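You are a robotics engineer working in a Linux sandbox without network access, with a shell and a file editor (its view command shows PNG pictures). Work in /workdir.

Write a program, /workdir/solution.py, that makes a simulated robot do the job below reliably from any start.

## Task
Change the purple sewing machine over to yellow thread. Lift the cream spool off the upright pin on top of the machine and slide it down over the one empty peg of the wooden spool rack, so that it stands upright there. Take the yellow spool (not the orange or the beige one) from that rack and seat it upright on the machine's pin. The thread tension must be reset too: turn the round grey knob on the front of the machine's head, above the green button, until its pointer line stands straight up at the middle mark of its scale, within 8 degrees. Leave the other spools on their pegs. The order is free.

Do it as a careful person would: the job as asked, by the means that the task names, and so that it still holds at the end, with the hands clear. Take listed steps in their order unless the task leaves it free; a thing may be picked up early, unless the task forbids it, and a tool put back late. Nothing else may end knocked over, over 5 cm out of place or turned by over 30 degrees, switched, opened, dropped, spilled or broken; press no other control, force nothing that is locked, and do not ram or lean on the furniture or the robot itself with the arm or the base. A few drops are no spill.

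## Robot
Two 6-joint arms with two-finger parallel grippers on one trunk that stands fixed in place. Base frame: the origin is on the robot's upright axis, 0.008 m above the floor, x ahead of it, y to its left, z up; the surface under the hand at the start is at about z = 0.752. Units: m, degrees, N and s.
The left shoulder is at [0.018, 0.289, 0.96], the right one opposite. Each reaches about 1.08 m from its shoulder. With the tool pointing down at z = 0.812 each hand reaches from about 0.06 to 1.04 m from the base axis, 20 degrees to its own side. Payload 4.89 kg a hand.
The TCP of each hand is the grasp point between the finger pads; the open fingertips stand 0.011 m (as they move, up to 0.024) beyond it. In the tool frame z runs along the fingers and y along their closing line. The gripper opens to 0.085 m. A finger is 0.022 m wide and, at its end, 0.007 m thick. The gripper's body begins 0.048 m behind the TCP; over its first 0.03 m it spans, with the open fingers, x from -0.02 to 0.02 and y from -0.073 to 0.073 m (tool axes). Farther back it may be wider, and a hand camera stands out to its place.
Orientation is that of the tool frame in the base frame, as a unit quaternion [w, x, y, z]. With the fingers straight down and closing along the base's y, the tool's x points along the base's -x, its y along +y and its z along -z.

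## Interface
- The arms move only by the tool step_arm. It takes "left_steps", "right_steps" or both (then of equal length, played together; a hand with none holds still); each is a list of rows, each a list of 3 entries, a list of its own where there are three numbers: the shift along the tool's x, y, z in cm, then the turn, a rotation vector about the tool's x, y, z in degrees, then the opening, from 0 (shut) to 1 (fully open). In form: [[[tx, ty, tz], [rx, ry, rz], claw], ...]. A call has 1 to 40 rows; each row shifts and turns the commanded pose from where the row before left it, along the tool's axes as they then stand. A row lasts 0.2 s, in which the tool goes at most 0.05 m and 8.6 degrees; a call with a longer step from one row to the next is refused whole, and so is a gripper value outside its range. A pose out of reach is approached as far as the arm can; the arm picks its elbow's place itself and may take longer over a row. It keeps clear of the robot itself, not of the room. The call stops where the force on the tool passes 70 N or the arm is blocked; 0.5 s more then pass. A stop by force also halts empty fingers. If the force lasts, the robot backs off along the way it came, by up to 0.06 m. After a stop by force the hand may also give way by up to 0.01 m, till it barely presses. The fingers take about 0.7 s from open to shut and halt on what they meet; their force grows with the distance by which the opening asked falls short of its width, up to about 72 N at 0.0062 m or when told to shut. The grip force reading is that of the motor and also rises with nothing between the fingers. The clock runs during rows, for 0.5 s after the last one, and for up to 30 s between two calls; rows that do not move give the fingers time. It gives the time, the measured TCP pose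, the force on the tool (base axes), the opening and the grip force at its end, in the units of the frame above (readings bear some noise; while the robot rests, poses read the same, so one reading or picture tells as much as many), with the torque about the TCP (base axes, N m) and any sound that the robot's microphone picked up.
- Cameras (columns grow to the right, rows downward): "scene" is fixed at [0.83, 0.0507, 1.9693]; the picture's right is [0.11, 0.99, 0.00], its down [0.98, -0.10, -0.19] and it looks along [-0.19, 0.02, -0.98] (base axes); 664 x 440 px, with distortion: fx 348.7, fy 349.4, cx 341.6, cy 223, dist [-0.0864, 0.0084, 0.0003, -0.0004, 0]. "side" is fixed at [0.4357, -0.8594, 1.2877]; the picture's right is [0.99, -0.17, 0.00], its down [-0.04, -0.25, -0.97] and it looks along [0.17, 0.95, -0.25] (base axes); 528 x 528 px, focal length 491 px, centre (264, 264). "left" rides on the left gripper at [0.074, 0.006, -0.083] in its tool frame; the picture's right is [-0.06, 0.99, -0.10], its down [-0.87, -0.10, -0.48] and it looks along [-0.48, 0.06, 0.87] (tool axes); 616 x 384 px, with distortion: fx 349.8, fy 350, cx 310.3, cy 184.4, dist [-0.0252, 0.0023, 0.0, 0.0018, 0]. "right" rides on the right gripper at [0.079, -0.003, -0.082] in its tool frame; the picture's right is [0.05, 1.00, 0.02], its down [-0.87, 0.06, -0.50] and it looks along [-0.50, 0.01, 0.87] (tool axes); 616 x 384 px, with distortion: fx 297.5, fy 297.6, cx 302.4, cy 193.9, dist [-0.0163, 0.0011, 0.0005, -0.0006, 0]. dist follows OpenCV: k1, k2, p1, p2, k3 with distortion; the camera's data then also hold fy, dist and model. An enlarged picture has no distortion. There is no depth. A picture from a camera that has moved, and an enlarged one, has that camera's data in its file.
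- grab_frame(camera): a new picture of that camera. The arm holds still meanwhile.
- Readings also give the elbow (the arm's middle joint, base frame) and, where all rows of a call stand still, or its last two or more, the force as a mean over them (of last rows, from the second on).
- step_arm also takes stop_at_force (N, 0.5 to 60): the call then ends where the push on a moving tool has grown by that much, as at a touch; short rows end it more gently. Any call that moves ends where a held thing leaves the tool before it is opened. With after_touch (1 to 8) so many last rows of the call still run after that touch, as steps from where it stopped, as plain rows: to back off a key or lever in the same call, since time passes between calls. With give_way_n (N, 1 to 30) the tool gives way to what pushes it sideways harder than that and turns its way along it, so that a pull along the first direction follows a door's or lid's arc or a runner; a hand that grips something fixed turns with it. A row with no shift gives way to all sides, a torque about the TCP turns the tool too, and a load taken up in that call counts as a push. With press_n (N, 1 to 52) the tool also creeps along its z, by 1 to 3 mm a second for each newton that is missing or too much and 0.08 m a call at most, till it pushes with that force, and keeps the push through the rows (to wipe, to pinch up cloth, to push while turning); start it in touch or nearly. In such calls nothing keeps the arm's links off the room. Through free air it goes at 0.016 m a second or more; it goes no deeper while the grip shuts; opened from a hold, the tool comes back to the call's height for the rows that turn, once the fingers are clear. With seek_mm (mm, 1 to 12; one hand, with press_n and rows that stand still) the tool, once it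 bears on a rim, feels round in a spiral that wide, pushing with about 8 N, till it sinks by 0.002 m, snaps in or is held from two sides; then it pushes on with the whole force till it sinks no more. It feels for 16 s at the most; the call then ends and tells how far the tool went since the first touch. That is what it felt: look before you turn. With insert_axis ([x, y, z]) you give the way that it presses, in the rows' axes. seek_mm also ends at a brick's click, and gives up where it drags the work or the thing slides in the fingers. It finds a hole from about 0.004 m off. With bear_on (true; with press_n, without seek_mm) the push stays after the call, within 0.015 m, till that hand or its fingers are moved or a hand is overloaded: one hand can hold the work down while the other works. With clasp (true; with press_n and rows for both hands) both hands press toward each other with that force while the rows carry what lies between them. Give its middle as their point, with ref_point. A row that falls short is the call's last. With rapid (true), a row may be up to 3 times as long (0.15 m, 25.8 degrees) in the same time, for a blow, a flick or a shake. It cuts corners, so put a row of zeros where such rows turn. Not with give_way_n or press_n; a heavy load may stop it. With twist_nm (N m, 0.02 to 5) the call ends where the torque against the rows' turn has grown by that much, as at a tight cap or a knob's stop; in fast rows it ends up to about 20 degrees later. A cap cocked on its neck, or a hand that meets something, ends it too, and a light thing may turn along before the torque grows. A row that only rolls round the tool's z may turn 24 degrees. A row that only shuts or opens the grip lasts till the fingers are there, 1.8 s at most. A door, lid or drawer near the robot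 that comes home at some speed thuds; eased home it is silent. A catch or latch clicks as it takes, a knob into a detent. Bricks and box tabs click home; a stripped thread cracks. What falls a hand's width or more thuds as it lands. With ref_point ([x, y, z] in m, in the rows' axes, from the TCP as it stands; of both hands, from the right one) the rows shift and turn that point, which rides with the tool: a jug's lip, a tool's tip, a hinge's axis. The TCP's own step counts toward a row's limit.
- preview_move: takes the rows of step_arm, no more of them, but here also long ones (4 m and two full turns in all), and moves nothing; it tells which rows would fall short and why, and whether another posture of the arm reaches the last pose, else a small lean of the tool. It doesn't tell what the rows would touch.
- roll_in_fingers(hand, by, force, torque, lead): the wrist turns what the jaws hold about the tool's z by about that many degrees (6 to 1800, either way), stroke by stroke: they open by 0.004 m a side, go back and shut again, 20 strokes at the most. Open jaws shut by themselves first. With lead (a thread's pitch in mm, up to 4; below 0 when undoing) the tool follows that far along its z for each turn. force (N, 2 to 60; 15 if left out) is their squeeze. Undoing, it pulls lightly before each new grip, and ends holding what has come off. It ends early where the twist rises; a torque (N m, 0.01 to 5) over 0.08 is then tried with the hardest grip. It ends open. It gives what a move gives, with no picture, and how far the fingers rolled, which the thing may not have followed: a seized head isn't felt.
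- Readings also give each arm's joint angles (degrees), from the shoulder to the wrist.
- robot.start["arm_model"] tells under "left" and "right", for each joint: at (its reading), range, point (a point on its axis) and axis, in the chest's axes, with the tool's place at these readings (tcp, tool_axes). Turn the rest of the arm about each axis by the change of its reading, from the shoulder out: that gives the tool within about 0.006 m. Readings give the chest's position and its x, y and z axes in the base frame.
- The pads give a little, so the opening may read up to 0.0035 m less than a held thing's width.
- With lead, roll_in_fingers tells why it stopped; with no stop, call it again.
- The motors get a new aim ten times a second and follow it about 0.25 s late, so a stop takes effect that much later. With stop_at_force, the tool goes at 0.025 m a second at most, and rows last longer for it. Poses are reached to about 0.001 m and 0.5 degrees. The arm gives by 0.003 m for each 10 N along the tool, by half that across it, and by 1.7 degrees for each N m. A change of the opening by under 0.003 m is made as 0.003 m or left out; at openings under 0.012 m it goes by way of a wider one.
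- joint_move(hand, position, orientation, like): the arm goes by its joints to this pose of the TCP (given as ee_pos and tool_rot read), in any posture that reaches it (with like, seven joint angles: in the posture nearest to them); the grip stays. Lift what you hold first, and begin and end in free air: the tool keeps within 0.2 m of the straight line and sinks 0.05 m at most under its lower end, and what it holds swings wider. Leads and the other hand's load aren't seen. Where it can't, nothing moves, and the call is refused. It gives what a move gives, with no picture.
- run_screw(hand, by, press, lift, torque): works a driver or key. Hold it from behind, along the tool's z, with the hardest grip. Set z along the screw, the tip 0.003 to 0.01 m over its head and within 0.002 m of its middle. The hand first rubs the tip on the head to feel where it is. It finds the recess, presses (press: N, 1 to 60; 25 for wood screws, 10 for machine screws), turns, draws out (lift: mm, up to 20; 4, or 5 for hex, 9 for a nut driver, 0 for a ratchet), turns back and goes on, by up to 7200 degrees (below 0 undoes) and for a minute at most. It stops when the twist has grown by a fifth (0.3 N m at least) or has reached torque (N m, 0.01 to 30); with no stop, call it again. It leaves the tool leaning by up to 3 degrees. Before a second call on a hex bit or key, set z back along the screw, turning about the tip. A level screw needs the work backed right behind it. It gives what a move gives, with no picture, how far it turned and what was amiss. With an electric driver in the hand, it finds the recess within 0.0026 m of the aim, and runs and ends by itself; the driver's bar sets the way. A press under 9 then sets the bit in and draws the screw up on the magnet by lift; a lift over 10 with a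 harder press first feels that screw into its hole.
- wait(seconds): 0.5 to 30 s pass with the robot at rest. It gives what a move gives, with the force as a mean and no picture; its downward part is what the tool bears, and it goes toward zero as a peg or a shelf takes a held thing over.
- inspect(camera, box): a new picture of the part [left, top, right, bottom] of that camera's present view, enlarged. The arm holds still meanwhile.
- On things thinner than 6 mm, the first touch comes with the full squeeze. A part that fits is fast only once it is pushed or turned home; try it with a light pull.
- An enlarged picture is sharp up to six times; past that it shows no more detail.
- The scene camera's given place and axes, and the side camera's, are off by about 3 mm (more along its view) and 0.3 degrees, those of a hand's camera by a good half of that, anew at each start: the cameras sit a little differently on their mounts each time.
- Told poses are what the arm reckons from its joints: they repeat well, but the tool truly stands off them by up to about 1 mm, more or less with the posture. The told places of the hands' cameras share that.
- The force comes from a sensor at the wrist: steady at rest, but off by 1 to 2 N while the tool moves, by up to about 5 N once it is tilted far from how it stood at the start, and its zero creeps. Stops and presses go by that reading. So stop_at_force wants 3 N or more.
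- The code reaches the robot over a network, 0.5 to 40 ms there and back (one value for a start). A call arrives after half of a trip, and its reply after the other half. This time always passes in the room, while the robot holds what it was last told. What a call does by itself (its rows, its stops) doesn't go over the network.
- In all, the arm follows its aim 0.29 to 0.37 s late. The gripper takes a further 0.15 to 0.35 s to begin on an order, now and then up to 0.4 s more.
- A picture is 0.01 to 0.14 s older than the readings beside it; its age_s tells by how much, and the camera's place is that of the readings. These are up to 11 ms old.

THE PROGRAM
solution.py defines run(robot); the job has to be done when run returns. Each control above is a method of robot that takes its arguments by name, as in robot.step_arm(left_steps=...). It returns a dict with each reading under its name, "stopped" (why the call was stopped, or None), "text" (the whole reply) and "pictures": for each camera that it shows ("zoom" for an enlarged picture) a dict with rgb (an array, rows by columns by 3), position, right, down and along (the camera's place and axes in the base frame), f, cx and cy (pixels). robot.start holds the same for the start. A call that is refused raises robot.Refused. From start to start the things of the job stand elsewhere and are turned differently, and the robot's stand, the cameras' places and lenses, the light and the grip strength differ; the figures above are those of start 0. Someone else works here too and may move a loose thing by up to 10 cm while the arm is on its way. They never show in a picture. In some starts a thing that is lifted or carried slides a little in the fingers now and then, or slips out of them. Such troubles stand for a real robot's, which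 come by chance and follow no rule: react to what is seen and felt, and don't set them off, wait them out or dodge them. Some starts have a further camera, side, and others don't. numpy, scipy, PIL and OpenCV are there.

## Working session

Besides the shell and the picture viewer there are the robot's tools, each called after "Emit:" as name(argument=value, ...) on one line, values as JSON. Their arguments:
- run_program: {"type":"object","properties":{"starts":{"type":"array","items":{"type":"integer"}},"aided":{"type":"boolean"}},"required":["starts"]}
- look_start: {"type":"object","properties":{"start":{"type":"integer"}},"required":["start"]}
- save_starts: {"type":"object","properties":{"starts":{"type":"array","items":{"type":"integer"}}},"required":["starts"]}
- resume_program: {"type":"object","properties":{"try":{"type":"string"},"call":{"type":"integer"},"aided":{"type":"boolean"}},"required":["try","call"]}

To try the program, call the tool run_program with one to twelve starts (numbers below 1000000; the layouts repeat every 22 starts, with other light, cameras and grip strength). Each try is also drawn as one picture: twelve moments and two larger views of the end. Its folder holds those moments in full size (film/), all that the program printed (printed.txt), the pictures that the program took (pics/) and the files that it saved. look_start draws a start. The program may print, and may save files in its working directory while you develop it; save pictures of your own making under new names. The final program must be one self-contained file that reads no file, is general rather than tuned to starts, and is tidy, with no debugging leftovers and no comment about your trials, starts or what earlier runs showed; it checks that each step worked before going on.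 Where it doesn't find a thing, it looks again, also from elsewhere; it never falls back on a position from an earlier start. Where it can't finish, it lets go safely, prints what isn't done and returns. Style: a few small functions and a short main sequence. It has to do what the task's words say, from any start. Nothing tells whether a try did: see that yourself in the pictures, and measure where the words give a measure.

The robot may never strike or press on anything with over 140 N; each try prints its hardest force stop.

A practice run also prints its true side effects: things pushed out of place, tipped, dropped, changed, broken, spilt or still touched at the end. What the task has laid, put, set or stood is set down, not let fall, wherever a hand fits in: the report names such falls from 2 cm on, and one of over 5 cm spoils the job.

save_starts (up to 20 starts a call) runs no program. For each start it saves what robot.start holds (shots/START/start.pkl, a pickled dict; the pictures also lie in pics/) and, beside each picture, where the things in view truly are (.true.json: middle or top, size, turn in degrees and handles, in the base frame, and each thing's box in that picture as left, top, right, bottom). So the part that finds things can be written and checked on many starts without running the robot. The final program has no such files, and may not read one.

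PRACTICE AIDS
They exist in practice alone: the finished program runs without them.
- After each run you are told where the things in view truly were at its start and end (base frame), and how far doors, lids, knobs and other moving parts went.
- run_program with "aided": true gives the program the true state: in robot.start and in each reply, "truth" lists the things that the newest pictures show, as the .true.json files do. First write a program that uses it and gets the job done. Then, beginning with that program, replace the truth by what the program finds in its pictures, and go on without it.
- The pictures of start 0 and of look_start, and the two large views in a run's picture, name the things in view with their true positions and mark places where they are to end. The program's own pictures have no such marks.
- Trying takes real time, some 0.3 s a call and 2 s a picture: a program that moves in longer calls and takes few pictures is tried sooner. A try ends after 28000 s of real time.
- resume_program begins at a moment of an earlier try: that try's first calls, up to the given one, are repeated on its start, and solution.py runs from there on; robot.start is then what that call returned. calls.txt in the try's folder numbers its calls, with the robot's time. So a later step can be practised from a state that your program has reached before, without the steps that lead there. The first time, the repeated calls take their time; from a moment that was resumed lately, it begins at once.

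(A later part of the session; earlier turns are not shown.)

Emit:
run_program(starts=[0,1,2,3,4,5,6,7,8,9,10,11], aided=true)

```text
start 0: the program ran to its end; ended at 95 s after 56 calls; force stops 0; side effects: none; picture: runs/005_start0/film.png
truly, at the start (base frame, m): cream thread spool middle [0.994, 0.03, 1.025], turned -90.0 degrees; free rack peg top [0.428, 0.217, 0.763], turned -90.0 degrees; yellow thread spool middle [0.498, -0.13, 0.821], turned 65.0 degrees; spool pin top [0.994, 0.03, 0.998], turned -90.0 degrees; tension dial middle [0.937, 0.237, 0.94], turned to -38.0 degrees (shut -40.0, open 40.0)
truly, at the end (base frame, m): cream thread spool middle [0.432, 0.218, 0.791], turned -160.0 degrees; free rack peg top [0.432, 0.219, 0.763], turned -90.0 degrees; yellow thread spool middle [0.993, 0.03, 1.025], turned -3.0 degrees; spool pin top [0.994, 0.03, 0.998], turned -90.0 degrees; tension dial middle [0.937, 0.237, 0.94], turned to -0.6 degrees (shut -40.0, open 40.0); thread take-up middle [0.937, 0.213, 0.933], slid to -0.0 (shut -0.002, open 0.036); start-stop button middle [0.944, 0.242, 0.872], slid to -0.0 (shut 0.0, open 0.003); needle button middle [0.941, 0.147, 0.952], slid to -0.0 (shut 0.0, open 0.003); needle bar middle [0.982, 0.245, 0.815], slid to -0.0 (shut -0.001, open 0.033); speed control middle [0.934, 0.07, 0.952], slid to 0.0 (shut -0.032, open 0.032); ruler foot middle [0.997, 0.245, 0.81], slid to -0.0 (shut 0.0, open 0.011); presser foot lever middle [1.027, 0.291, 0.872], turned to -0.0 degrees (shut 0.0, open 50.0); floral quilt middle [0.974, 0.287, 0.754], its own corners [[0.727, 0.604, 0.755], [0.657, 0.041, 0.755], [1.221, -0.029, 0.755], [1.291, 0.534, 0.755]], 100% lying open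; curl template middle [0.998, 0.241, 0.759], turned 34.0 degrees; teal thread spool middle [0.5, 0.218, 0.821], turned 169.0 degrees; reset button middle [0.937, -0.111, 0.892], slid to -0.0 (shut 0.0, open 0.003)
truly, parts that move: tension dial turns from -40 (shut) to 40 (open) degrees: -38 at the start, -38 to -0.6 on the way, -0.6 at the end; speed control slides from -32 (shut) to 32 (open) mm: 0 at the start, 0 to 0 on the way, 0 at the end; needle button slides from 0 (shut) to 3 (open) mm: -0 at the start, -0 to -0 on the way, -0 at the end; winder spindle turns from 0 (shut) to 360 (open) degrees: 0 at the start, 0 to 0 on the way, 0 at the end; bobbin winder lever turns from 0 (shut) to 35 (open) degrees: 0 at the start, 0 to 0 on the way, 0 at the end; reset button slides from 0 (shut) to 3 (open) mm: -0 at the start, -0 to -0 on the way, -0 at the end; start-stop button slides from 0 (shut) to 3 (open) mm: -0 at the start, -0 to -0 on the way, -0 at the end; needle light button slides from 0 (shut) to 3 (open) mm: -0 at the start, -0 to -0 on the way, -0 at the end
18 (right hand): the force on the tool changed by as much as was asked; the commanded pose now lies on the row's line, as far along as the tool got []
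REL down yellow thread spool fwd 0.4 lat -0.3 up -7.9 tilt 0 gap 0.0292 t 68.2 peg [0.432, 0.219, 0.763] -90.0 stopped in row 18 (right hand): the force on the tool changed by as much as was asked; the commanded pose now lies on the row's line, as far along as the tool got
line err [0.  0.  0.1] 0.54 t 69.9 [0.9925 0.0301 1.033 ] F [-0.1, 2.4, 1.5] T [-0.25, 0.15, -0.3] gap 0.0527 0.1 q [18.3, 65.3, 0.0, 28.5, 143.6, 89.8, 0.2] None []
line err [ 0.1221 -0.6196 -0.6673] 0.21 t 71.0 [0.949  0.015  1.0709] F [0.0, 1.9, 1.8] T [-0.21, 0.2, -0.27] gap 0.0527 0.0 q [18.3, 53.9, 0.0, 45.0, 149.0, 90.1, -0.2] None []
line err [ 0.0814  0.6536 -0.4115] 0.17 t 72.6 [0.92   0.006  1.1962] F [0.5, 2.6, 0.6] T [-0.22, 0.13, -0.3] gap 0.0527 0.1 q [18.4, 46.7, 0.0, 39.7, 136.4, 90.2, -0.1] None []
line err [ 0.8 -1.5 -0.4] 0.26 t 77.7 [ 0.4508 -0.4515  1.1496] F [-0.3, 1.6, 1.2] T [-0.19, 0.05, -0.1] gap 0.0527 0.0 q [-31.6, -29.3, 0.0, 116.8, 104.7, 79.5, -30.2] None []
joint t 82.0 [0.8174 0.2366 1.1403] F [-1.6, 4.4, 0.3] T [-0.03, 0.1, -0.58] gap 0.0527 0.1 q [5.5, 21.5, 0.0, 85.7, 17.4, -95.6, 89.8] None []
line err [-0.3 -0.6 -0.2] 0.25 t 84.0 [0.8767 0.2364 0.9398] F [-1.9, 4.8, 0.0] T [-0.02, 0.05, -0.64] gap 0.0468 0.1 q [4.8, 41.0, 0.0, 87.0, 38.1, -94.7, 109.2] None []
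line err [-0.3  0.1 -0.6] 0.25 t 87.1 [0.9207 0.2371 0.9394] F [-2.5, 4.5, -0.7] T [-0.07, -0.04, -0.59] gap 0.0468 0.0 q [4.4, 45.8, 0.0, 77.9, 33.6, -94.3, 109.2] None []
line err [-2.   0.   0.4] 0.00 t 89.2 [0.9187 0.2371 0.9398] F [-7.8, 4.8, 0.3] T [-0.04, -0.29, -0.45] gap 0.0324 41.8 q [4.5, 45.6, 0.0, 78.2, 33.8, -94.4, 109.2] None []
line err [-0.2 -0.1  0.5] 0.64 t 91.5 [0.9185 0.237  0.9403] F [-13.1, 5.6, 2.9] T [-0.25, -1.4, -0.79] gap 0.0324 40.0 q [4.6, 45.5, 0.0, 78.1, 33.4, -94.7, 71.5] None []
0.113, -0.3061, 1.3309]
left joints allow a turn about the tool's z of: [240.0, -100.0]
chest position: [-0.0003, 0.0001, 0.9598]
chest axes: [[1.0, 0.0, 0.0003], [0.0, 1.0, 0.0], [-0.0003, 0.0, 1.0]]
line err [-0.2  0.   0. ] 0.16 t 93.6 [0.9183 0.237  0.9403] F [-2.0, 4.2, -0.3] T [-0.03, 0.0, -0.56] gap 0.0472 0.0 q [4.6, 45.4, 0.0, 78.2, 33.6, -94.7, 71.5] None []
line err [ 2.1  0.  -0.9] 0.45 t 94.9 [0.8391 0.237  0.9391] F [-1.5, 4.2, -0.5] T [-0.04, -0.01, -0.55] gap 0.0472 0.1 q [5.2, 37.3, 0.0, 94.1, 41.3, -95.3, 71.0] None []

start 1: the program ran to its end; ended at 93 s after 56 calls; force stops 0; side effects: none; picture: runs/005_start1/film.png
truly, at the start (base frame, m): cream thread spool middle [0.981, 0.039, 1.024], turned -87.0 degrees; free rack peg top [0.483, 0.159, 0.763], turned -84.0 degrees; yellow thread spool middle [0.589, -0.179, 0.82], turned -38.0 degrees; spool pin top [0.981, 0.039, 0.997], turned -87.0 degrees; tension dial middle [0.912, 0.243, 0.939], turned to -38.0 degrees (shut -40.0, open 40.0); orange thread spool middle [0.582, -0.122, 0.82], turned 0.0 degrees; red thread spool middle [0.576, -0.064, 0.82], turned -37.0 degrees; pink thread spool middle [0.57, -0.007, 0.82], turned -74.0 degrees; brown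 thread spool middle [0.515, -0.129, 0.79], turned 101.0 degrees; beige thread spool middle [0.508, -0.072, 0.79], turned 64.0 degrees; green thread spool middle [0.521, -0.187, 0.79], turned 138.0 degrees; black thread spool middle [0.502, -0.014, 0.79], turned 27.0 degrees; purple thread spool middle [0.563, 0.051, 0.82], turned -111.0 degrees; grey thread spool middle [0.496, 0.044, 0.79], turned -10.0 degrees
truly, at the end (base frame, m): cream thread spool middle [0.487, 0.161, 0.79], turned -150.0 degrees; free rack peg top [0.487, 0.161, 0.763], turned -84.0 degrees; yellow thread spool middle [0.98, 0.039, 1.024], turned -110.0 degrees; spool pin top [0.981, 0.039, 0.997], turned -87.0 degrees; tension dial middle [0.912, 0.243, 0.939], turned to -0.7 degrees (shut -40.0, open 40.0); thread take-up middle [0.914, 0.219, 0.932], slid to -0.0 (shut -0.002, open 0.036); start-stop button middle [0.919, 0.248, 0.871], slid to -0.0 (shut 0.0, open 0.003); needle button middle [0.921, 0.153, 0.951], slid to -0.0 (shut 0.0, open 0.003); needle bar middle [0.957, 0.253, 0.814], slid to -0.0 (shut -0.001, open 0.033); speed control middle [0.919, 0.076, 0.951], slid to 0.0 (shut -0.032, open 0.032); ruler foot middle [0.971, 0.254, 0.809], slid to -0.0 (shut 0.0, open 0.011); presser foot lever middle [0.999, 0.302, 0.871], turned to -0.0 degrees (shut 0.0, open 50.0); floral quilt middle [0.947, 0.295, 0.753], its own corners [[0.683, 0.598, 0.754], [0.644, 0.031, 0.754], [1.211, -0.008, 0.754], [1.249, 0.559, 0.754]], 100% lying open; curl template middle [0.973, 0.25, 0.758], turned 37.0 degrees; teal thread spool middle [0.554, 0.167, 0.82], turned 175.0 degrees; blue thread spool middle [0.559, 0.109, 0.82], turned -148.0 degrees
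truly, parts that move: tension dial turns from -40 (shut) to 40 (open) degrees: -38 at the start, -38 to -0.7 on the way, -0.7 at the end; speed control slides from -32 (shut) to 32 (open) mm: 0 at the start, 0 to 0 on the way, 0 at the end; needle button slides from 0 (shut) to 3 (open) mm: -0 at the start, -0 to -0 on the way, -0 at the end; winder spindle turns from 0 (shut) to 360 (open) degrees: 0 at the start, 0 to 0 on the way, 0 at the end; bobbin winder lever turns from 0 (shut) to 35 (open) degrees: 0 at the start, 0 to 0 on the way, 0 at the end; reset button slides from 0 (shut) to 3 (open) mm: -0 at the start, -0 to -0 on the way, -0 at the end; start-stop button slides from 0 (shut) to 3 (open) mm: -0 at the start, -0 to -0 on the way, -0 at the end; needle light button slides from 0 (shut) to 3 (open) mm: -0 at the start, -0 to -0 on the way, -0 at the end
 hand): the force on the tool changed by as much as was asked; the commanded pose now lies on the row's line, as far along as the tool got []
REL down yellow thread spool fwd 0.7 lat 0.5 up -9.0 tilt 0 gap 0.0317 t 65.1 peg [0.487, 0.161, 0.763] -84.0 stopped in row 18 (right hand): the force on the tool changed by as much as was asked; the commanded pose now lies on the row's line, as far along as the tool got
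line err [0. 0. 0.] 0.00 t 66.8 [0.9795 0.0383 1.033 ] F [0.0, -0.6, 3.1] T [-0.06, 0.3, 0.05] gap 0.0525 0.1 q [19.0, 63.1, 0.0, 32.7, 145.7, 89.9, -0.1] None []
line err [ 0.1368  0.127  -0.5673] 0.04 t 68.0 [0.9362 0.0234 1.071 ] F [0.3, -0.8, 2.8] T [-0.02, 0.3, 0.07] gap 0.0528 0.0 q [19.0, 52.5, 0.0, 47.6, 150.1, 89.9, -0.1] None []
line err [0.3579 0.618  0.6885] 0.25 t 69.7 [0.9076 0.014  1.1974] F [0.4, -0.5, 2.9] T [-0.07, 0.3, 0.03] gap 0.0525 0.0 q [19.0, 45.2, 0.0, 42.1, 137.2, 89.9, -0.1] None []
line err [0.5 0.1 1. ] 0.67 t 74.8 [ 0.4505 -0.4499  1.151 ] F [-0.2, 0.0, 0.6] T [0.0, 0.03, 0.01] gap 0.0528 0.0 q [-31.6, -29.7, 0.0, 117.1, 105.0, 79.2, -30.2] None []
joint t 79.2 [0.7925 0.2373 1.139 ] F [1.1, -1.2, -1.9] T [0.02, -0.25, 0.16] gap 0.0533 0.1 q [6.9, 19.0, 0.0, 89.2, 18.1, -99.6, 89.9] None []
line err [-0.1749 -0.4037  0.    ] 0.39 t 81.2 [0.8519 0.2396 0.939 ] F [1.5, -0.6, -2.0] T [0.01, -0.25, 0.08] gap 0.0473 0.1 q [6.0, 39.0, 0.0, 91.2, 40.5, -99.0, 109.1] None []
line err [ 0.08  -0.501 -0.4  ] 0.22 t 84.3 [0.8961 0.2417 0.9386] F [0.6, -1.4, -2.2] T [0.03, -0.29, 0.18] gap 0.0473 0.1 q [5.4, 43.4, 0.0, 82.3, 35.6, -98.3, 109.2] None []
line err [ 0.2 -0.1 -0.1] 0.19 t 86.4 [0.8963 0.2416 0.9385] F [1.8, -1.4, -2.3] T [-0.08, 0.19, -0.02] gap 0.0348 51.9 q [5.4, 43.4, 0.0, 82.2, 35.2, -98.2, 109.2] None []
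line err [ 0.9  0.  -0.1] 0.53 t 89.6 [0.8972 0.2416 0.9384] F [10.0, -2.4, -3.1] T [-0.28, 0.54, 0.38] gap 0.0348 51.0 q [5.4, 43.5, 0.0, 82.2, 35.5, -98.5, 71.4] None []
: [-0.1149, -0.3051, 1.33]
left joints allow a turn about the tool's z of: [240.0, -100.0]
chest position: [0.0002, -0.0, 0.9601]
chest axes: [[1.0, 0.0, -0.0004], [0.0, 1.0, 0.0], [0.0004, 0.0, 1.0]]
line err [-2.1  1.1  3.2] 0.77 t 91.3 [0.8951 0.2427 0.9416] F [0.7, 2.2, -2.3] T [-0.03, -0.29, 0.13] gap 0.0463 0.0 q [5.4, 43.2, 0.0, 82.8, 36.5, -98.7, 70.9] None []
line err [ 1.9752 -0.4062 -2.1   ] 0.19 t 93.4 [0.8141 0.2376 0.9369] F [1.0, -1.1, -2.1] T [0.06, -0.26, 0.14] gap 0.0463 0.2 q [6.7, 35.6, 0.0, 98.0, 43.9, -99.8, 70.8] None []

start 2: the program ran to its end; ended at 92 s after 56 calls; force stops 0; side effects: none; picture: runs/005_start2/film.png
truly, at the start (base frame, m): cream thread spool middle [0.977, -0.012, 1.037], turned -84.0 degrees; free rack peg top [0.471, -0.02, 0.776], turned -81.0 degrees; yellow thread spool middle [0.591, -0.353, 0.833], turned -87.0 degrees; spool pin top [0.977, -0.012, 1.01], turned -84.0 degrees; tension dial middle [0.899, 0.188, 0.952], turned to -38.0 degrees (shut -40.0, open 40.0)
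truly, at the end (base frame, m): cream thread spool middle [0.474, -0.018, 0.803], turned -143.0 degrees; free rack peg top [0.475, -0.018, 0.776], turned -82.0 degrees; yellow thread spool middle [0.977, -0.012, 1.037], turned -166.0 degrees; spool pin top [0.977, -0.012, 1.01], turned -84.0 degrees; tension dial middle [0.899, 0.188, 0.952], turned to -0.6 degrees (shut -40.0, open 40.0); thread take-up middle [0.902, 0.164, 0.945], slid to -0.0 (shut -0.002, open 0.036); start-stop button middle [0.906, 0.194, 0.884], slid to -0.0 (shut 0.0, open 0.003); needle button middle [0.913, 0.099, 0.964], slid to -0.0 (shut 0.0, open 0.003); needle bar middle [0.943, 0.201, 0.827], slid to -0.0 (shut -0.001, open 0.033); speed control middle [0.914, 0.022, 0.964], slid to 0.0 (shut -0.032, open 0.032); ruler foot middle [0.958, 0.202, 0.822], slid to -0.0 (shut 0.0, open 0.011); presser foot lever middle [0.984, 0.251, 0.884], turned to -0.0 degrees (shut 0.0, open 50.0); floral quilt middle [0.931, 0.242, 0.766], its own corners [[0.653, 0.532, 0.767], [0.641, -0.036, 0.767], [1.209, -0.048, 0.767], [1.221, 0.52, 0.767]], 100% lying open; curl template middle [0.96, 0.198, 0.771], turned 40.0 degrees; teal thread spool middle [0.541, -0.009, 0.833], turned 177.0 degrees; green thread spool middle [0.525, -0.363, 0.803], turned 140.0 degrees
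truly, parts that move: tension dial turns from -40 (shut) to 40 (open) degrees: -38 at the start, -38 to -0.6 on the way, -0.6 at the end; speed control slides from -32 (shut) to 32 (open) mm: 0 at the start, 0 to 0 on the way, 0 at the end; needle button slides from 0 (shut) to 3 (open) mm: -0 at the start, -0 to -0 on the way, -0 at the end; winder spindle turns from 0 (shut) to 360 (open) degrees: 0 at the start, 0 to 0 on the way, 0 at the end; bobbin winder lever turns from 0 (shut) to 35 (open) degrees: 0 at the start, 0 to 0 on the way, 0 at the end; reset button slides from 0 (shut) to 3 (open) mm: -0 at the start, -0 to -0 on the way, -0 at the end; start-stop button slides from 0 (shut) to 3 (open) mm: -0 at the start, -0 to -0 on the way, -0 at the end; needle light button slides from 0 (shut) to 3 (open) mm: -0 at the start, -0 to -0 on the way, -0 at the end
y as much as was asked; the commanded pose now lies on the row's line, as far along as the tool got []
REL down yellow thread spool fwd 0.1 lat 0.4 up -8.5 tilt 0 gap 0.0314 t 64.2 peg [0.475, -0.018, 0.776] -82.0 stopped in row 18 (right hand): the force on the tool changed by as much as was asked; the commanded pose now lies on the row's line, as far along as the tool got
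line err [0.  0.1 0. ] 0.00 t 65.9 [ 0.977  -0.0124  1.0455] F [-2.1, -0.5, 0.1] T [0.04, -0.23, -0.03] gap 0.0529 0.0 q [16.2, 57.4, 0.0, 41.9, 149.2, 89.5, -0.1] None []
line err [ 0.4017  0.7464 -1.4673] 0.19 t 67.8 [ 0.9333 -0.0246  1.0826] F [-1.9, -1.6, -0.2] T [0.17, -0.25, 0.1] gap 0.0529 0.1 q [16.4, 48.1, 0.0, 54.1, 152.3, 90.2, 0.0] None []
line err [ 0.0011 -0.0691  0.5885] 0.19 t 69.4 [ 0.9039 -0.0333  1.2089] F [-2.2, -1.3, -0.4] T [0.13, -0.29, 0.05] gap 0.0529 0.0 q [16.3, 40.7, 0.0, 48.6, 139.3, 90.2, 0.0] None []
line err [ 1.5 -1.6  0.1] 0.60 t 75.1 [ 0.4515 -0.4516  1.1501] F [-0.8, -0.7, -0.1] T [0.12, -0.12, 0.0] gap 0.0529 0.0 q [-31.9, -29.3, 0.0, 116.8, 104.7, 79.1, -30.6] None []
joint t 79.7 [0.7796 0.1759 1.1519] F [0.7, 1.0, -0.7] T [-0.01, -0.11, -0.18] gap 0.0529 0.1 q [15.1, 21.3, 0.0, 84.0, 15.0, -110.9, 90.0] None []
line err [-0.0038  0.3299  0.3   ] 0.39 t 81.7 [0.8393 0.1823 0.9523] F [-0.2, 1.0, -0.3] T [0.0, -0.05, -0.17] gap 0.0466 0.0 q [13.1, 39.6, 0.0, 87.4, 37.2, -109.2, 108.8] None []
line err [0.719 0.008 0.5  ] 0.36 t 84.5 [0.8838 0.1864 0.9525] F [0.3, 0.7, -1.9] T [0.0, -0.29, -0.15] gap 0.0466 0.0 q [11.7, 43.8, 0.0, 79.4, 33.3, -107.3, 109.2] None []
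line err [ 0.1 -0.2 -0.2] 0.19 t 86.6 [0.8839 0.1862 0.9523] F [3.8, 0.4, -1.4] T [-0.51, 1.39, -0.74] gap 0.0348 71.9 q [11.7, 43.9, 0.0, 79.4, 33.7, -107.4, 109.1] None []
line err [ 0.4  0.  -0.1] 0.36 t 88.8 [0.8843 0.1862 0.9522] F [-4.7, 1.5, -0.6] T [0.15, -1.95, -0.79] gap 0.0348 71.3 q [11.8, 44.0, 0.0, 79.1, 33.2, -107.6, 71.3] None []
t_elbow: [-0.113, -0.304, 1.3311]
left joints allow a turn about the tool's z of: [240.0, -100.0]
chest position: [-0.0, 0.0001, 0.9599]
chest axes: [[1.0, 0.0, 0.0], [0.0, 1.0, 0.0], [0.0, 0.0, 1.0]]
line err [-0.6  1.3 -1.1] 0.73 t 90.5 [0.8837 0.1875 0.9511] F [0.0, 3.4, -1.7] T [-0.07, -0.11, -0.06] gap 0.0462 0.0 q [11.7, 44.0, 0.0, 78.9, 32.4, -107.8, 70.9] None []
line err [-0.3063 -0.3501  1.6   ] 0.23 t 91.7 [0.7992 0.1776 0.9536] F [0.5, 0.9, -1.1] T [0.01, -0.16, -0.17] gap 0.0462 0.0 q [14.5, 35.7, 0.0, 93.9, 39.2, -110.3, 70.9] None []

start 3: the program ran to its end; ended at 89 s after 56 calls; force stops 0; side effects: none; picture: runs/005_start3/film.png
truly, at the start (base frame, m): cream thread spool middle [0.876, -0.09, 1.027], turned -95.0 degrees; free rack peg top [0.343, -0.036, 0.765], turned -81.0 degrees; yellow thread spool middle [0.463, -0.369, 0.823], turned 7.0 degrees; spool pin top [0.876, -0.09, 1.0], turned -95.0 degrees; tension dial middle [0.837, 0.121, 0.942], turned to -38.0 degrees (shut -40.0, open 40.0); teal thread spool middle [0.41, -0.025, 0.823], turned 178.0 degrees; bobbin winder lever middle [0.838, -0.282, 1.01], turned to 0.0 degrees (shut 0.0, open 35.0); orange thread spool middle [0.454, -0.312, 0.823], turned 3.0 degrees; red thread spool middle [0.446, -0.254, 0.823], turned -34.0 degrees; pink thread spool middle [0.437, -0.197, 0.823], turned -71.0 degrees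; winder spindle middle [0.845, -0.248, 1.0], turned to 0.0 degrees (shut 0.0, open 360.0); blue thread spool middle [0.419, -0.082, 0.823], turned -145.0 degrees
truly, at the end (base frame, m): cream thread spool middle [0.346, -0.035, 0.793], turned -146.0 degrees; yellow thread spool middle [0.875, -0.09, 1.027], turned -74.0 degrees; spool pin top [0.876, -0.09, 1.0], turned -95.0 degrees; tension dial middle [0.837, 0.121, 0.942], turned to -0.5 degrees (shut -40.0, open 40.0); thread take-up middle [0.836, 0.097, 0.934], slid to -0.0 (shut -0.002, open 0.036); start-stop button middle [0.845, 0.125, 0.874], slid to -0.0 (shut 0.0, open 0.003); needle button middle [0.833, 0.031, 0.954], slid to -0.0 (shut 0.0, open 0.003); needle bar middle [0.883, 0.125, 0.817], slid to -0.0 (shut -0.001, open 0.033); speed control middle [0.82, -0.045, 0.954], slid to 0.0 (shut -0.032, open 0.032); ruler foot middle [0.897, 0.124, 0.812], slid to -0.0 (shut 0.0, open 0.011); presser foot lever middle [0.932, 0.167, 0.874], turned to -0.0 degrees (shut 0.0, open 50.0); floral quilt middle [0.879, 0.168, 0.756], its own corners [[0.661, 0.505, 0.757], [0.542, -0.05, 0.757], [1.097, -0.17, 0.757], [1.216, 0.386, 0.757]], 100% lying open; curl template middle [0.898, 0.119, 0.76], turned 29.0 degrees; orange thread spool middle [0.455, -0.312, 0.823], turned 2.0 degrees; reset button middle [0.807, -0.226, 0.894], slid to -0.0 (shut 0.0, open 0.003); green thread spool middle [0.396, -0.379, 0.793], turned 140.0 degrees
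truly, parts that move: tension dial turns from -40 (shut) to 40 (open) degrees: -38 at the start, -38 to -0.5 on the way, -0.5 at the end; bobbin winder lever turns from 0 (shut) to 35 (open) degrees: 0 at the start, 0 to 0 on the way, 0 at the end; winder spindle turns from 0 (shut) to 360 (open) degrees: 0 at the start, 0 to 0 on the way, 0 at the end; bobbin box lid turns from 0 (shut) to 115 (open) degrees: -0 at the start, -0 to -0 on the way, -0 at the end; speed control slides from -32 (shut) to 32 (open) mm: 0 at the start, 0 to 0 on the way, 0 at the end; needle button slides from 0 (shut) to 3 (open) mm: -0 at the start, -0 to -0 on the way, -0 at the end; thread take-up slides from -2 (shut) to 36 (open) mm: -0 at the start, -0 to -0 on the way, -0 at the end; reset button slides from 0 (shut) to 3 (open) mm: -0 at the start, -0 to -0 on the way, -0 at the end
d by as much as was asked; the commanded pose now lies on the row's line, as far along as the tool got []
REL down yellow thread spool fwd 0.7 lat -0.0 up -7.0 tilt 0 gap 0.0315 t 63.2 peg [0.346, -0.035, 0.765] -82.0 stopped in row 18 (right hand): the force on the tool changed by as much as was asked; the commanded pose now lies on the row's line, as far along as the tool got
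line err [0.  0.  0.1] 0.00 t 64.9 [ 0.8743 -0.0901  1.0341] F [0.2, -2.1, -1.1] T [0.25, -0.13, 0.19] gap 0.0525 0.0 q [13.3, 39.2, 0.0, 77.4, 166.4, 90.2, -0.1] None []
line err [ 0.1297 -0.0256 -0.6673] 0.31 t 65.9 [ 0.8297 -0.1007  1.072 ] F [1.1, -1.8, -2.6] T [0.26, -0.2, 0.17] gap 0.0525 0.0 q [13.3, 31.3, 0.0, 84.9, 166.4, 90.1, -0.1] None []
line err [ 0.4198 -0.4504 -0.0115] 0.33 t 67.5 [ 0.8003 -0.1082  1.1977] F [0.8, -1.7, -1.5] T [0.23, -0.12, 0.16] gap 0.0525 0.0 q [13.2, 21.8, 0.0, 79.4, 150.9, 89.9, 0.0] None []
line err [ 0.4  0.  -0.8] 0.19 t 71.5 [ 0.4504 -0.45    1.1492] F [0.8, -0.3, 0.2] T [0.05, 0.11, 0.0] gap 0.0525 0.0 q [-31.4, -29.5, 0.0, 117.0, 104.9, 79.6, -29.8] None []
joint t 75.8 [0.7178 0.1316 1.1419] F [-1.0, 0.6, 0.6] T [-0.04, 0.16, 0.03] gap 0.0525 0.1 q [16.9, 14.5, 0.0, 94.9, 19.4, -101.8, 90.0] None []
line err [-0.6415 -0.1783  0.3   ] 0.34 t 77.8 [0.7766 0.1262 0.9423] F [-1.0, 1.2, -0.1] T [-0.04, 0.06, -0.05] gap 0.0465 0.1 q [15.7, 35.0, 0.0, 97.8, 43.0, -100.7, 108.8] None []
line err [-0.1644  0.1658  0.4   ] 0.40 t 80.8 [0.8209 0.1226 0.9424] F [-0.9, 1.0, -0.3] T [-0.05, 0.03, -0.03] gap 0.0465 0.1 q [14.6, 39.2, 0.0, 90.0, 39.2, -99.1, 109.2] None []
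line err [-2.3  0.  -1.1] 0.44 t 83.4 [0.8186 0.1226 0.9413] F [-7.2, 3.2, -0.1] T [-0.03, 0.31, -0.03] gap 0.0325 21.1 q [14.8, 39.1, 0.0, 90.2, 39.1, -99.6, 109.2] None []
line err [-0.1  0.   0. ] 0.43 t 85.7 [0.8185 0.1226 0.9413] F [-5.9, 0.4, 0.1] T [-0.21, 0.78, 0.13] gap 0.0325 21.0 q [14.8, 39.0, 0.0, 90.3, 39.2, -99.6, 71.4] None []
elbow: [-0.1149, -0.306, 1.33]
left joints allow a turn about the tool's z of: [240.0, -100.0]
chest position: [0.0, 0.0, 0.9601]
chest axes: [[1.0, 0.0, 0.0001], [0.0, 1.0, 0.0], [-0.0001, 0.0, 1.0]]
line err [-0.4 -0.1  0.2] 0.10 t 87.9 [0.8181 0.1225 0.9415] F [-2.2, 1.5, 0.0] T [-0.04, 0.02, -0.1] gap 0.0473 0.2 q [14.8, 39.0, 0.0, 90.4, 39.3, -99.5, 71.4] None []
line err [ 2.5974 -0.3638 -0.1   ] 0.54 t 89.1 [0.74   0.1296 0.9419] F [-0.7, 1.0, 0.0] T [-0.02, 0.07, -0.03] gap 0.0473 0.0 q [16.3, 31.5, 0.0, 104.1, 45.6, -101.0, 70.9] None []

start 4: the program ran to its end; ended at 92 s after 56 calls; force stops 0; side effects: none; picture: runs/005_start4/film.png
truly, at the start (base frame, m): cream thread spool middle [0.888, -0.035, 1.032], turned -90.0 degrees; free rack peg top [0.416, 0.001, 0.771], turned -98.0 degrees; yellow thread spool middle [0.437, -0.353, 0.828], turned -91.0 degrees; spool pin top [0.888, -0.035, 1.005], turned -90.0 degrees; tension dial middle [0.83, 0.172, 0.947], turned to -38.0 degrees (shut -40.0, open 40.0)
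truly, at the end (base frame, m): cream thread spool middle [0.419, 0.001, 0.798], turned -162.0 degrees; free rack peg top [0.419, 0.001, 0.771], turned -98.0 degrees; yellow thread spool middle [0.888, -0.035, 1.032], turned -152.0 degrees; spool pin top [0.888, -0.035, 1.005], turned -90.0 degrees; tension dial middle [0.83, 0.172, 0.947], turned to -0.9 degrees (shut -40.0, open 40.0); thread take-up middle [0.831, 0.148, 0.94], slid to -0.0 (shut -0.002, open 0.036); start-stop button middle [0.837, 0.177, 0.879], slid to -0.0 (shut 0.0, open 0.003); needle button middle [0.834, 0.082, 0.959], slid to -0.0 (shut 0.0, open 0.003); needle bar middle [0.875, 0.179, 0.823], slid to -0.0 (shut -0.001, open 0.033); speed control middle [0.828, 0.005, 0.959], slid to 0.0 (shut -0.032, open 0.032); ruler foot middle [0.89, 0.179, 0.818], slid to -0.0 (shut 0.0, open 0.011); presser foot lever middle [0.92, 0.226, 0.879], turned to -0.0 degrees (shut 0.0, open 50.0); floral quilt middle [0.867, 0.222, 0.761], its own corners [[0.62, 0.538, 0.762], [0.551, -0.026, 0.762], [1.115, -0.094, 0.762], [1.184, 0.469, 0.762]], 100% lying open; curl template middle [0.891, 0.175, 0.766], turned 34.0 degrees; teal thread spool middle [0.486, -0.008, 0.828], turned 161.0 degrees; orange thread spool middle [0.445, -0.296, 0.828], turned -14.0 degrees
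truly, parts that move: tension dial turns from -40 (shut) to 40 (open) degrees: -38 at the start, -38 to -0.9 on the way, -0.9 at the end; bobbin box lid turns from 0 (shut) to 115 (open) degrees: -0 at the start, -0 to -0 on the way, -0 at the end; speed control slides from -32 (shut) to 32 (open) mm: 0 at the start, 0 to 0 on the way, 0 at the end; needle button slides from 0 (shut) to 3 (open) mm: -0 at the start, -0 to -0 on the way, -0 at the end; winder spindle turns from 0 (shut) to 360 (open) degrees: 0 at the start, 0 to 0 on the way, 0 at the end; bobbin winder lever turns from 0 (shut) to 35 (open) degrees: 0 at the start, 0 to 0 on the way, 0 at the end; reset button slides from 0 (shut) to 3 (open) mm: -0 at the start, -0 to -0 on the way, -0 at the end; start-stop button slides from 0 (shut) to 3 (open) mm: -0 at the start, -0 to -0 on the way, -0 at the end
ce on the tool changed by as much as was asked; the commanded pose now lies on the row's line, as far along as the tool got []
REL down yellow thread spool fwd 0.6 lat -0.2 up -7.2 tilt 0 gap 0.0313 t 65.9 peg [0.419, 0.001, 0.771] -98.0 stopped in row 18 (right hand): the force on the tool changed by as much as was asked; the commanded pose now lies on the row's line, as far along as the tool got
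line err [0. 0. 0.] 0.00 t 67.6 [ 0.8874 -0.035   1.0402] F [-0.1, -0.7, 0.1] T [0.02, -0.01, 0.09] gap 0.0527 0.0 q [16.4, 43.2, 0.0, 69.5, 162.8, 89.5, -0.3] None []
line err [ 0.258   0.3942 -0.5673] 0.23 t 68.6 [ 0.8436 -0.0477  1.0782] F [0.3, -0.4, -0.5] T [0.02, -0.02, 0.06] gap 0.0527 0.0 q [16.5, 35.2, 0.0, 77.3, 162.7, 90.0, 0.2] None []
line err [-0.428   0.3294  0.3885] 0.23 t 70.3 [ 0.8138 -0.0561  1.2043] F [-0.5, -0.3, 0.2] T [-0.02, -0.04, 0.01] gap 0.0527 0.0 q [16.7, 26.4, 0.0, 72.0, 148.4, 90.3, 0.0] None []
line err [ 0.9 -0.3  1. ] 0.24 t 74.6 [ 0.4509 -0.4503  1.151 ] F [0.5, -0.1, -0.1] T [-0.01, 0.06, 0.0] gap 0.0527 0.0 q [-31.3, -29.3, 0.0, 116.6, 104.5, 79.8, -29.9] None []
joint t 79.0 [0.7103 0.1723 1.1471] F [-2.1, -0.2, -0.1] T [0.01, -0.12, 0.03] gap 0.053 0.1 q [14.9, 11.9, 0.0, 97.2, 19.1, -104.8, 90.2] None []
line err [-0.6  0.2  0. ] 0.19 t 81.1 [0.7694 0.1722 0.947 ] F [-2.5, 0.3, -0.5] T [0.0, -0.17, -0.03] gap 0.0473 0.1 q [13.3, 32.6, 0.0, 101.3, 44.0, -103.3, 108.8] None []
line err [-0.4  0.6 -0.4] 0.20 t 84.1 [0.8136 0.1726 0.9466] F [-2.5, -0.2, -0.5] T [-0.01, -0.17, 0.04] gap 0.0473 0.1 q [12.2, 36.7, 0.0, 93.8, 40.5, -102.2, 108.8] None []
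line err [-1.7  0.3  2.3] 0.34 t 86.8 [0.8119 0.1729 0.9489] F [-8.2, 1.5, 3.3] T [0.05, -0.34, 0.14] gap 0.0323 17.4 q [12.3, 36.5, 0.0, 93.9, 40.6, -102.7, 108.9] None []
line err [-0.1  0.2 -0.1] 0.50 t 89.1 [0.8118 0.1731 0.9488] F [-11.3, 2.3, 5.8] T [-0.21, -0.4, 0.04] gap 0.0323 17.3 q [12.1, 36.3, 0.0, 94.0, 40.2, -102.0, 71.5] None []
ow: [-0.114, -0.3069, 1.331]
left joints allow a turn about the tool's z of: [240.0, -100.0]
chest position: [-0.0003, 0.0, 0.96]
chest axes: [[1.0, 0.0, 0.0003], [0.0, 1.0, 0.0], [-0.0003, 0.0, 1.0]]
line err [-0.4  0.1  0. ] 0.09 t 91.2 [0.8114 0.1732 0.9488] F [-3.4, 0.5, -0.6] T [0.0, -0.17, -0.05] gap 0.0473 0.1 q [12.1, 36.2, 0.0, 94.1, 40.3, -102.0, 71.5] None []
line err [ 2.7 -0.5 -1.3] 0.48 t 92.4 [0.7327 0.1715 0.9457] F [-2.3, 0.3, -0.2] T [0.02, -0.13, -0.01] gap 0.0473 0.0 q [14.3, 29.3, 0.0, 107.0, 46.0, -104.1, 71.2] None []

start 5: the program ran to its end; ended at 91 s after 56 calls; force stops 0; side effects: none; picture: runs/005_start5/film.png
truly, at the start (base frame, m): cream thread spool middle [0.953, 0.05, 1.039], turned -90.0 degrees; free rack peg top [0.479, 0.085, 0.778], turned -95.0 degrees; yellow thread spool middle [0.514, -0.268, 0.835], turned 20.0 degrees; spool pin top [0.953, 0.05, 1.012], turned -90.0 degrees; tension dial middle [0.894, 0.257, 0.954], turned to -38.0 degrees (shut -40.0, open 40.0); red thread spool middle [0.525, -0.152, 0.835], turned -48.0 degrees; orange thread spool middle [0.519, -0.21, 0.835], turned -11.0 degrees; pink thread spool middle [0.53, -0.095, 0.835], turned -85.0 degrees; purple thread spool middle [0.536, -0.037, 0.835], turned -122.0 degrees; beige thread spool middle [0.457, -0.146, 0.805], turned 53.0 degrees; brown thread spool middle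 [0.452, -0.204, 0.805], turned 90.0 degrees; black thread spool middle [0.462, -0.088, 0.805], turned 16.0 degrees; green thread spool middle [0.446, -0.262, 0.805], turned 127.0 degrees; blue thread spool middle [0.541, 0.021, 0.835], turned -159.0 degrees; grey thread spool middle [0.468, -0.031, 0.805], turned -21.0 degrees; spool rack middle [0.496, -0.092, 0.807], turned -95.0 degrees
truly, at the end (base frame, m): cream thread spool middle [0.484, 0.085, 0.805], turned -165.0 degrees; free rack peg top [0.483, 0.086, 0.778], turned -96.0 degrees; yellow thread spool middle [0.953, 0.05, 1.039], turned -41.0 degrees; spool pin top [0.953, 0.05, 1.012], turned -90.0 degrees; tension dial middle [0.894, 0.257, 0.954], turned to -1.0 degrees (shut -40.0, open 40.0); thread take-up middle [0.895, 0.233, 0.947], slid to -0.0 (shut -0.002, open 0.036); start-stop button middle [0.902, 0.262, 0.886], slid to -0.0 (shut 0.0, open 0.003); needle button middle [0.899, 0.167, 0.966], slid to -0.0 (shut 0.0, open 0.003); needle bar middle [0.94, 0.265, 0.829], slid to -0.0 (shut -0.001, open 0.033); speed control middle [0.893, 0.09, 0.966], slid to 0.0 (shut -0.032, open 0.032); ruler foot middle [0.954, 0.265, 0.824], slid to -0.0 (shut 0.0, open 0.011); presser foot lever middle [0.984, 0.312, 0.886], turned to -0.0 degrees (shut 0.0, open 50.0); floral quilt middle [0.932, 0.308, 0.768], its own corners [[0.683, 0.623, 0.769], [0.616, 0.059, 0.769], [1.18, -0.008, 0.769], [1.247, 0.556, 0.769]], 100% lying open; curl template middle [0.956, 0.261, 0.773], turned 34.0 degrees; teal thread spool middle [0.551, 0.078, 0.835], turned 163.0 degrees; blue thread spool middle [0.545, 0.021, 0.835], turned -160.0 degrees
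truly, parts that move: tension dial turns from -40 (shut) to 40 (open) degrees: -38 at the start, -38 to -1 on the way, -1 at the end; speed control slides from -32 (shut) to 32 (open) mm: 0 at the start, 0 to 0 on the way, 0 at the end; needle button slides from 0 (shut) to 3 (open) mm: -0 at the start, -0 to -0 on the way, -0 at the end; winder spindle turns from 0 (shut) to 360 (open) degrees: 0 at the start, 0 to 0 on the way, 0 at the end; bobbin winder lever turns from 0 (shut) to 35 (open) degrees: 0 at the start, 0 to 0 on the way, 0 at the end; reset button slides from 0 (shut) to 3 (open) mm: -0 at the start, -0 to -0 on the way, -0 at the end; start-stop button slides from 0 (shut) to 3 (open) mm: -0 at the start, -0 to -0 on the way, -0 at the end; needle light button slides from 0 (shut) to 3 (open) mm: -0 at the start, -0 to -0 on the way, -0 at the end
topped in row 18 (right hand): the force on the tool changed by as much as was asked; the commanded pose now lies on the row's line, as far along as the tool got []
REL down yellow thread spool fwd 1.6 lat -1.0 up -7.9 tilt 0 gap 0.0302 t 63.9 peg [0.483, 0.086, 0.778] -96.0 stopped in row 18 (right hand): the force on the tool changed by as much as was asked; the commanded pose now lies on the row's line, as far along as the tool got
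line err [0.  0.1 0. ] 0.00 t 65.8 [0.9512 0.0505 1.0469] F [-0.2, -1.8, 0.0] T [0.23, 0.03, 0.2] gap 0.0526 0.1 q [20.2, 58.3, 0.0, 39.8, 147.8, 90.2, 0.5] None []
line err [-0.7705 -0.2126  0.3327] 0.23 t 67.0 [0.9073 0.0344 1.0858] F [-0.2, -1.9, -0.4] T [0.26, -0.01, 0.2] gap 0.0526 0.0 q [20.2, 48.5, 0.0, 53.0, 151.6, 89.9, 0.0] None []
line err [ 0.453  -0.0084 -0.8115] 0.43 t 68.6 [0.879  0.0238 1.2107] F [-0.3, -2.2, -0.8] T [0.31, -0.05, 0.23] gap 0.0526 0.1 q [20.3, 41.3, 0.0, 47.1, 138.4, 90.3, -0.3] None []
line err [ 0.7 -0.5 -0.8] 0.36 t 73.6 [ 0.4507 -0.4505  1.1492] F [-0.1, -0.6, -0.4] T [0.1, 0.01, 0.04] gap 0.0526 0.1 q [-31.6, -29.3, 0.0, 116.9, 104.5, 79.3, -30.2] None []
joint t 77.8 [0.7737 0.2571 1.1536] F [3.4, 4.1, 3.1] T [0.06, 0.41, -0.69] gap 0.0526 0.3 q [3.5, 14.6, 0.0, 92.8, 17.3, -93.6, 90.0] None []
line err [ 1.  -0.1  1. ] 0.41 t 79.9 [0.835  0.2569 0.955 ] F [3.7, 3.7, 3.1] T [0.05, 0.41, -0.64] gap 0.0464 0.1 q [3.0, 34.8, 0.0, 95.8, 40.8, -92.7, 109.0] None []
line err [-0.5  0.3 -0.9] 0.34 t 82.7 [0.8775 0.2573 0.9531] F [4.1, 4.1, 2.5] T [0.05, 0.34, -0.7] gap 0.0468 0.1 q [2.9, 39.4, 0.0, 87.4, 36.5, -93.1, 109.0] None []
line err [-1.5  0.   0.2] 0.34 t 84.7 [0.876  0.2573 0.9533] F [0.1, 6.0, 2.8] T [0.05, 0.32, -0.69] gap 0.0324 53.3 q [3.0, 39.2, 0.0, 87.8, 36.9, -93.3, 109.0] None []
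line err [-0.3  0.1  0.5] 0.72 t 87.0 [0.8757 0.2574 0.9538] F [-1.1, 5.2, 5.1] T [-0.16, 1.14, -0.43] gap 0.0324 51.7 q [2.9, 39.1, 0.0, 87.9, 37.2, -92.9, 71.7] None []
ow: [-0.113, -0.3058, 1.331]
left joints allow a turn about the tool's z of: [240.0, -100.0]
chest position: [-0.0002, 0.0, 0.96]
chest axes: [[1.0, 0.0, 0.0003], [0.0, 1.0, 0.0], [-0.0003, 0.0, 1.0]]
line err [-0.2  0.   0. ] 0.09 t 89.5 [0.8755 0.2574 0.9538] F [3.7, 3.5, 2.6] T [0.04, 0.34, -0.62] gap 0.0468 0.1 q [2.9, 39.1, 0.0, 88.0, 37.2, -92.9, 71.6] None []
line err [ 2.   0.3 -0.7] 0.52 t 90.7 [0.796  0.2573 0.9533] F [4.0, 4.0, 2.7] T [0.08, 0.36, -0.68] gap 0.0468 0.1 q [3.3, 31.1, 0.0, 102.6, 43.7, -93.4, 71.1] None []

start 6: the program ran to its end; ended at 91 s after 56 calls; force stops 0; side effects: none; picture: runs/005_start6/film.png
truly, at the start (base frame, m): cream thread spool middle [0.874, -0.085, 1.031], turned -92.0 degrees; free rack peg top [0.412, -0.039, 0.77], turned -97.0 degrees; yellow thread spool middle [0.439, -0.393, 0.827], turned 86.0 degrees; spool pin top [0.874, -0.085, 1.004], turned -92.0 degrees; tension dial middle [0.823, 0.124, 0.946], turned to -38.0 degrees (shut -40.0, open 40.0); red thread spool middle [0.453, -0.278, 0.827], turned -50.0 degrees; pink thread spool middle [0.459, -0.22, 0.827], turned -87.0 degrees; orange thread spool middle [0.446, -0.335, 0.827], turned -13.0 degrees; bobbin winder lever middle [0.847, -0.278, 1.014], turned to 0.0 degrees (shut 0.0, open 35.0); purple thread spool middle [0.466, -0.162, 0.827], turned -124.0 degrees; winder spindle middle [0.852, -0.244, 1.005], turned to 0.0 degrees (shut 0.0, open 360.0)
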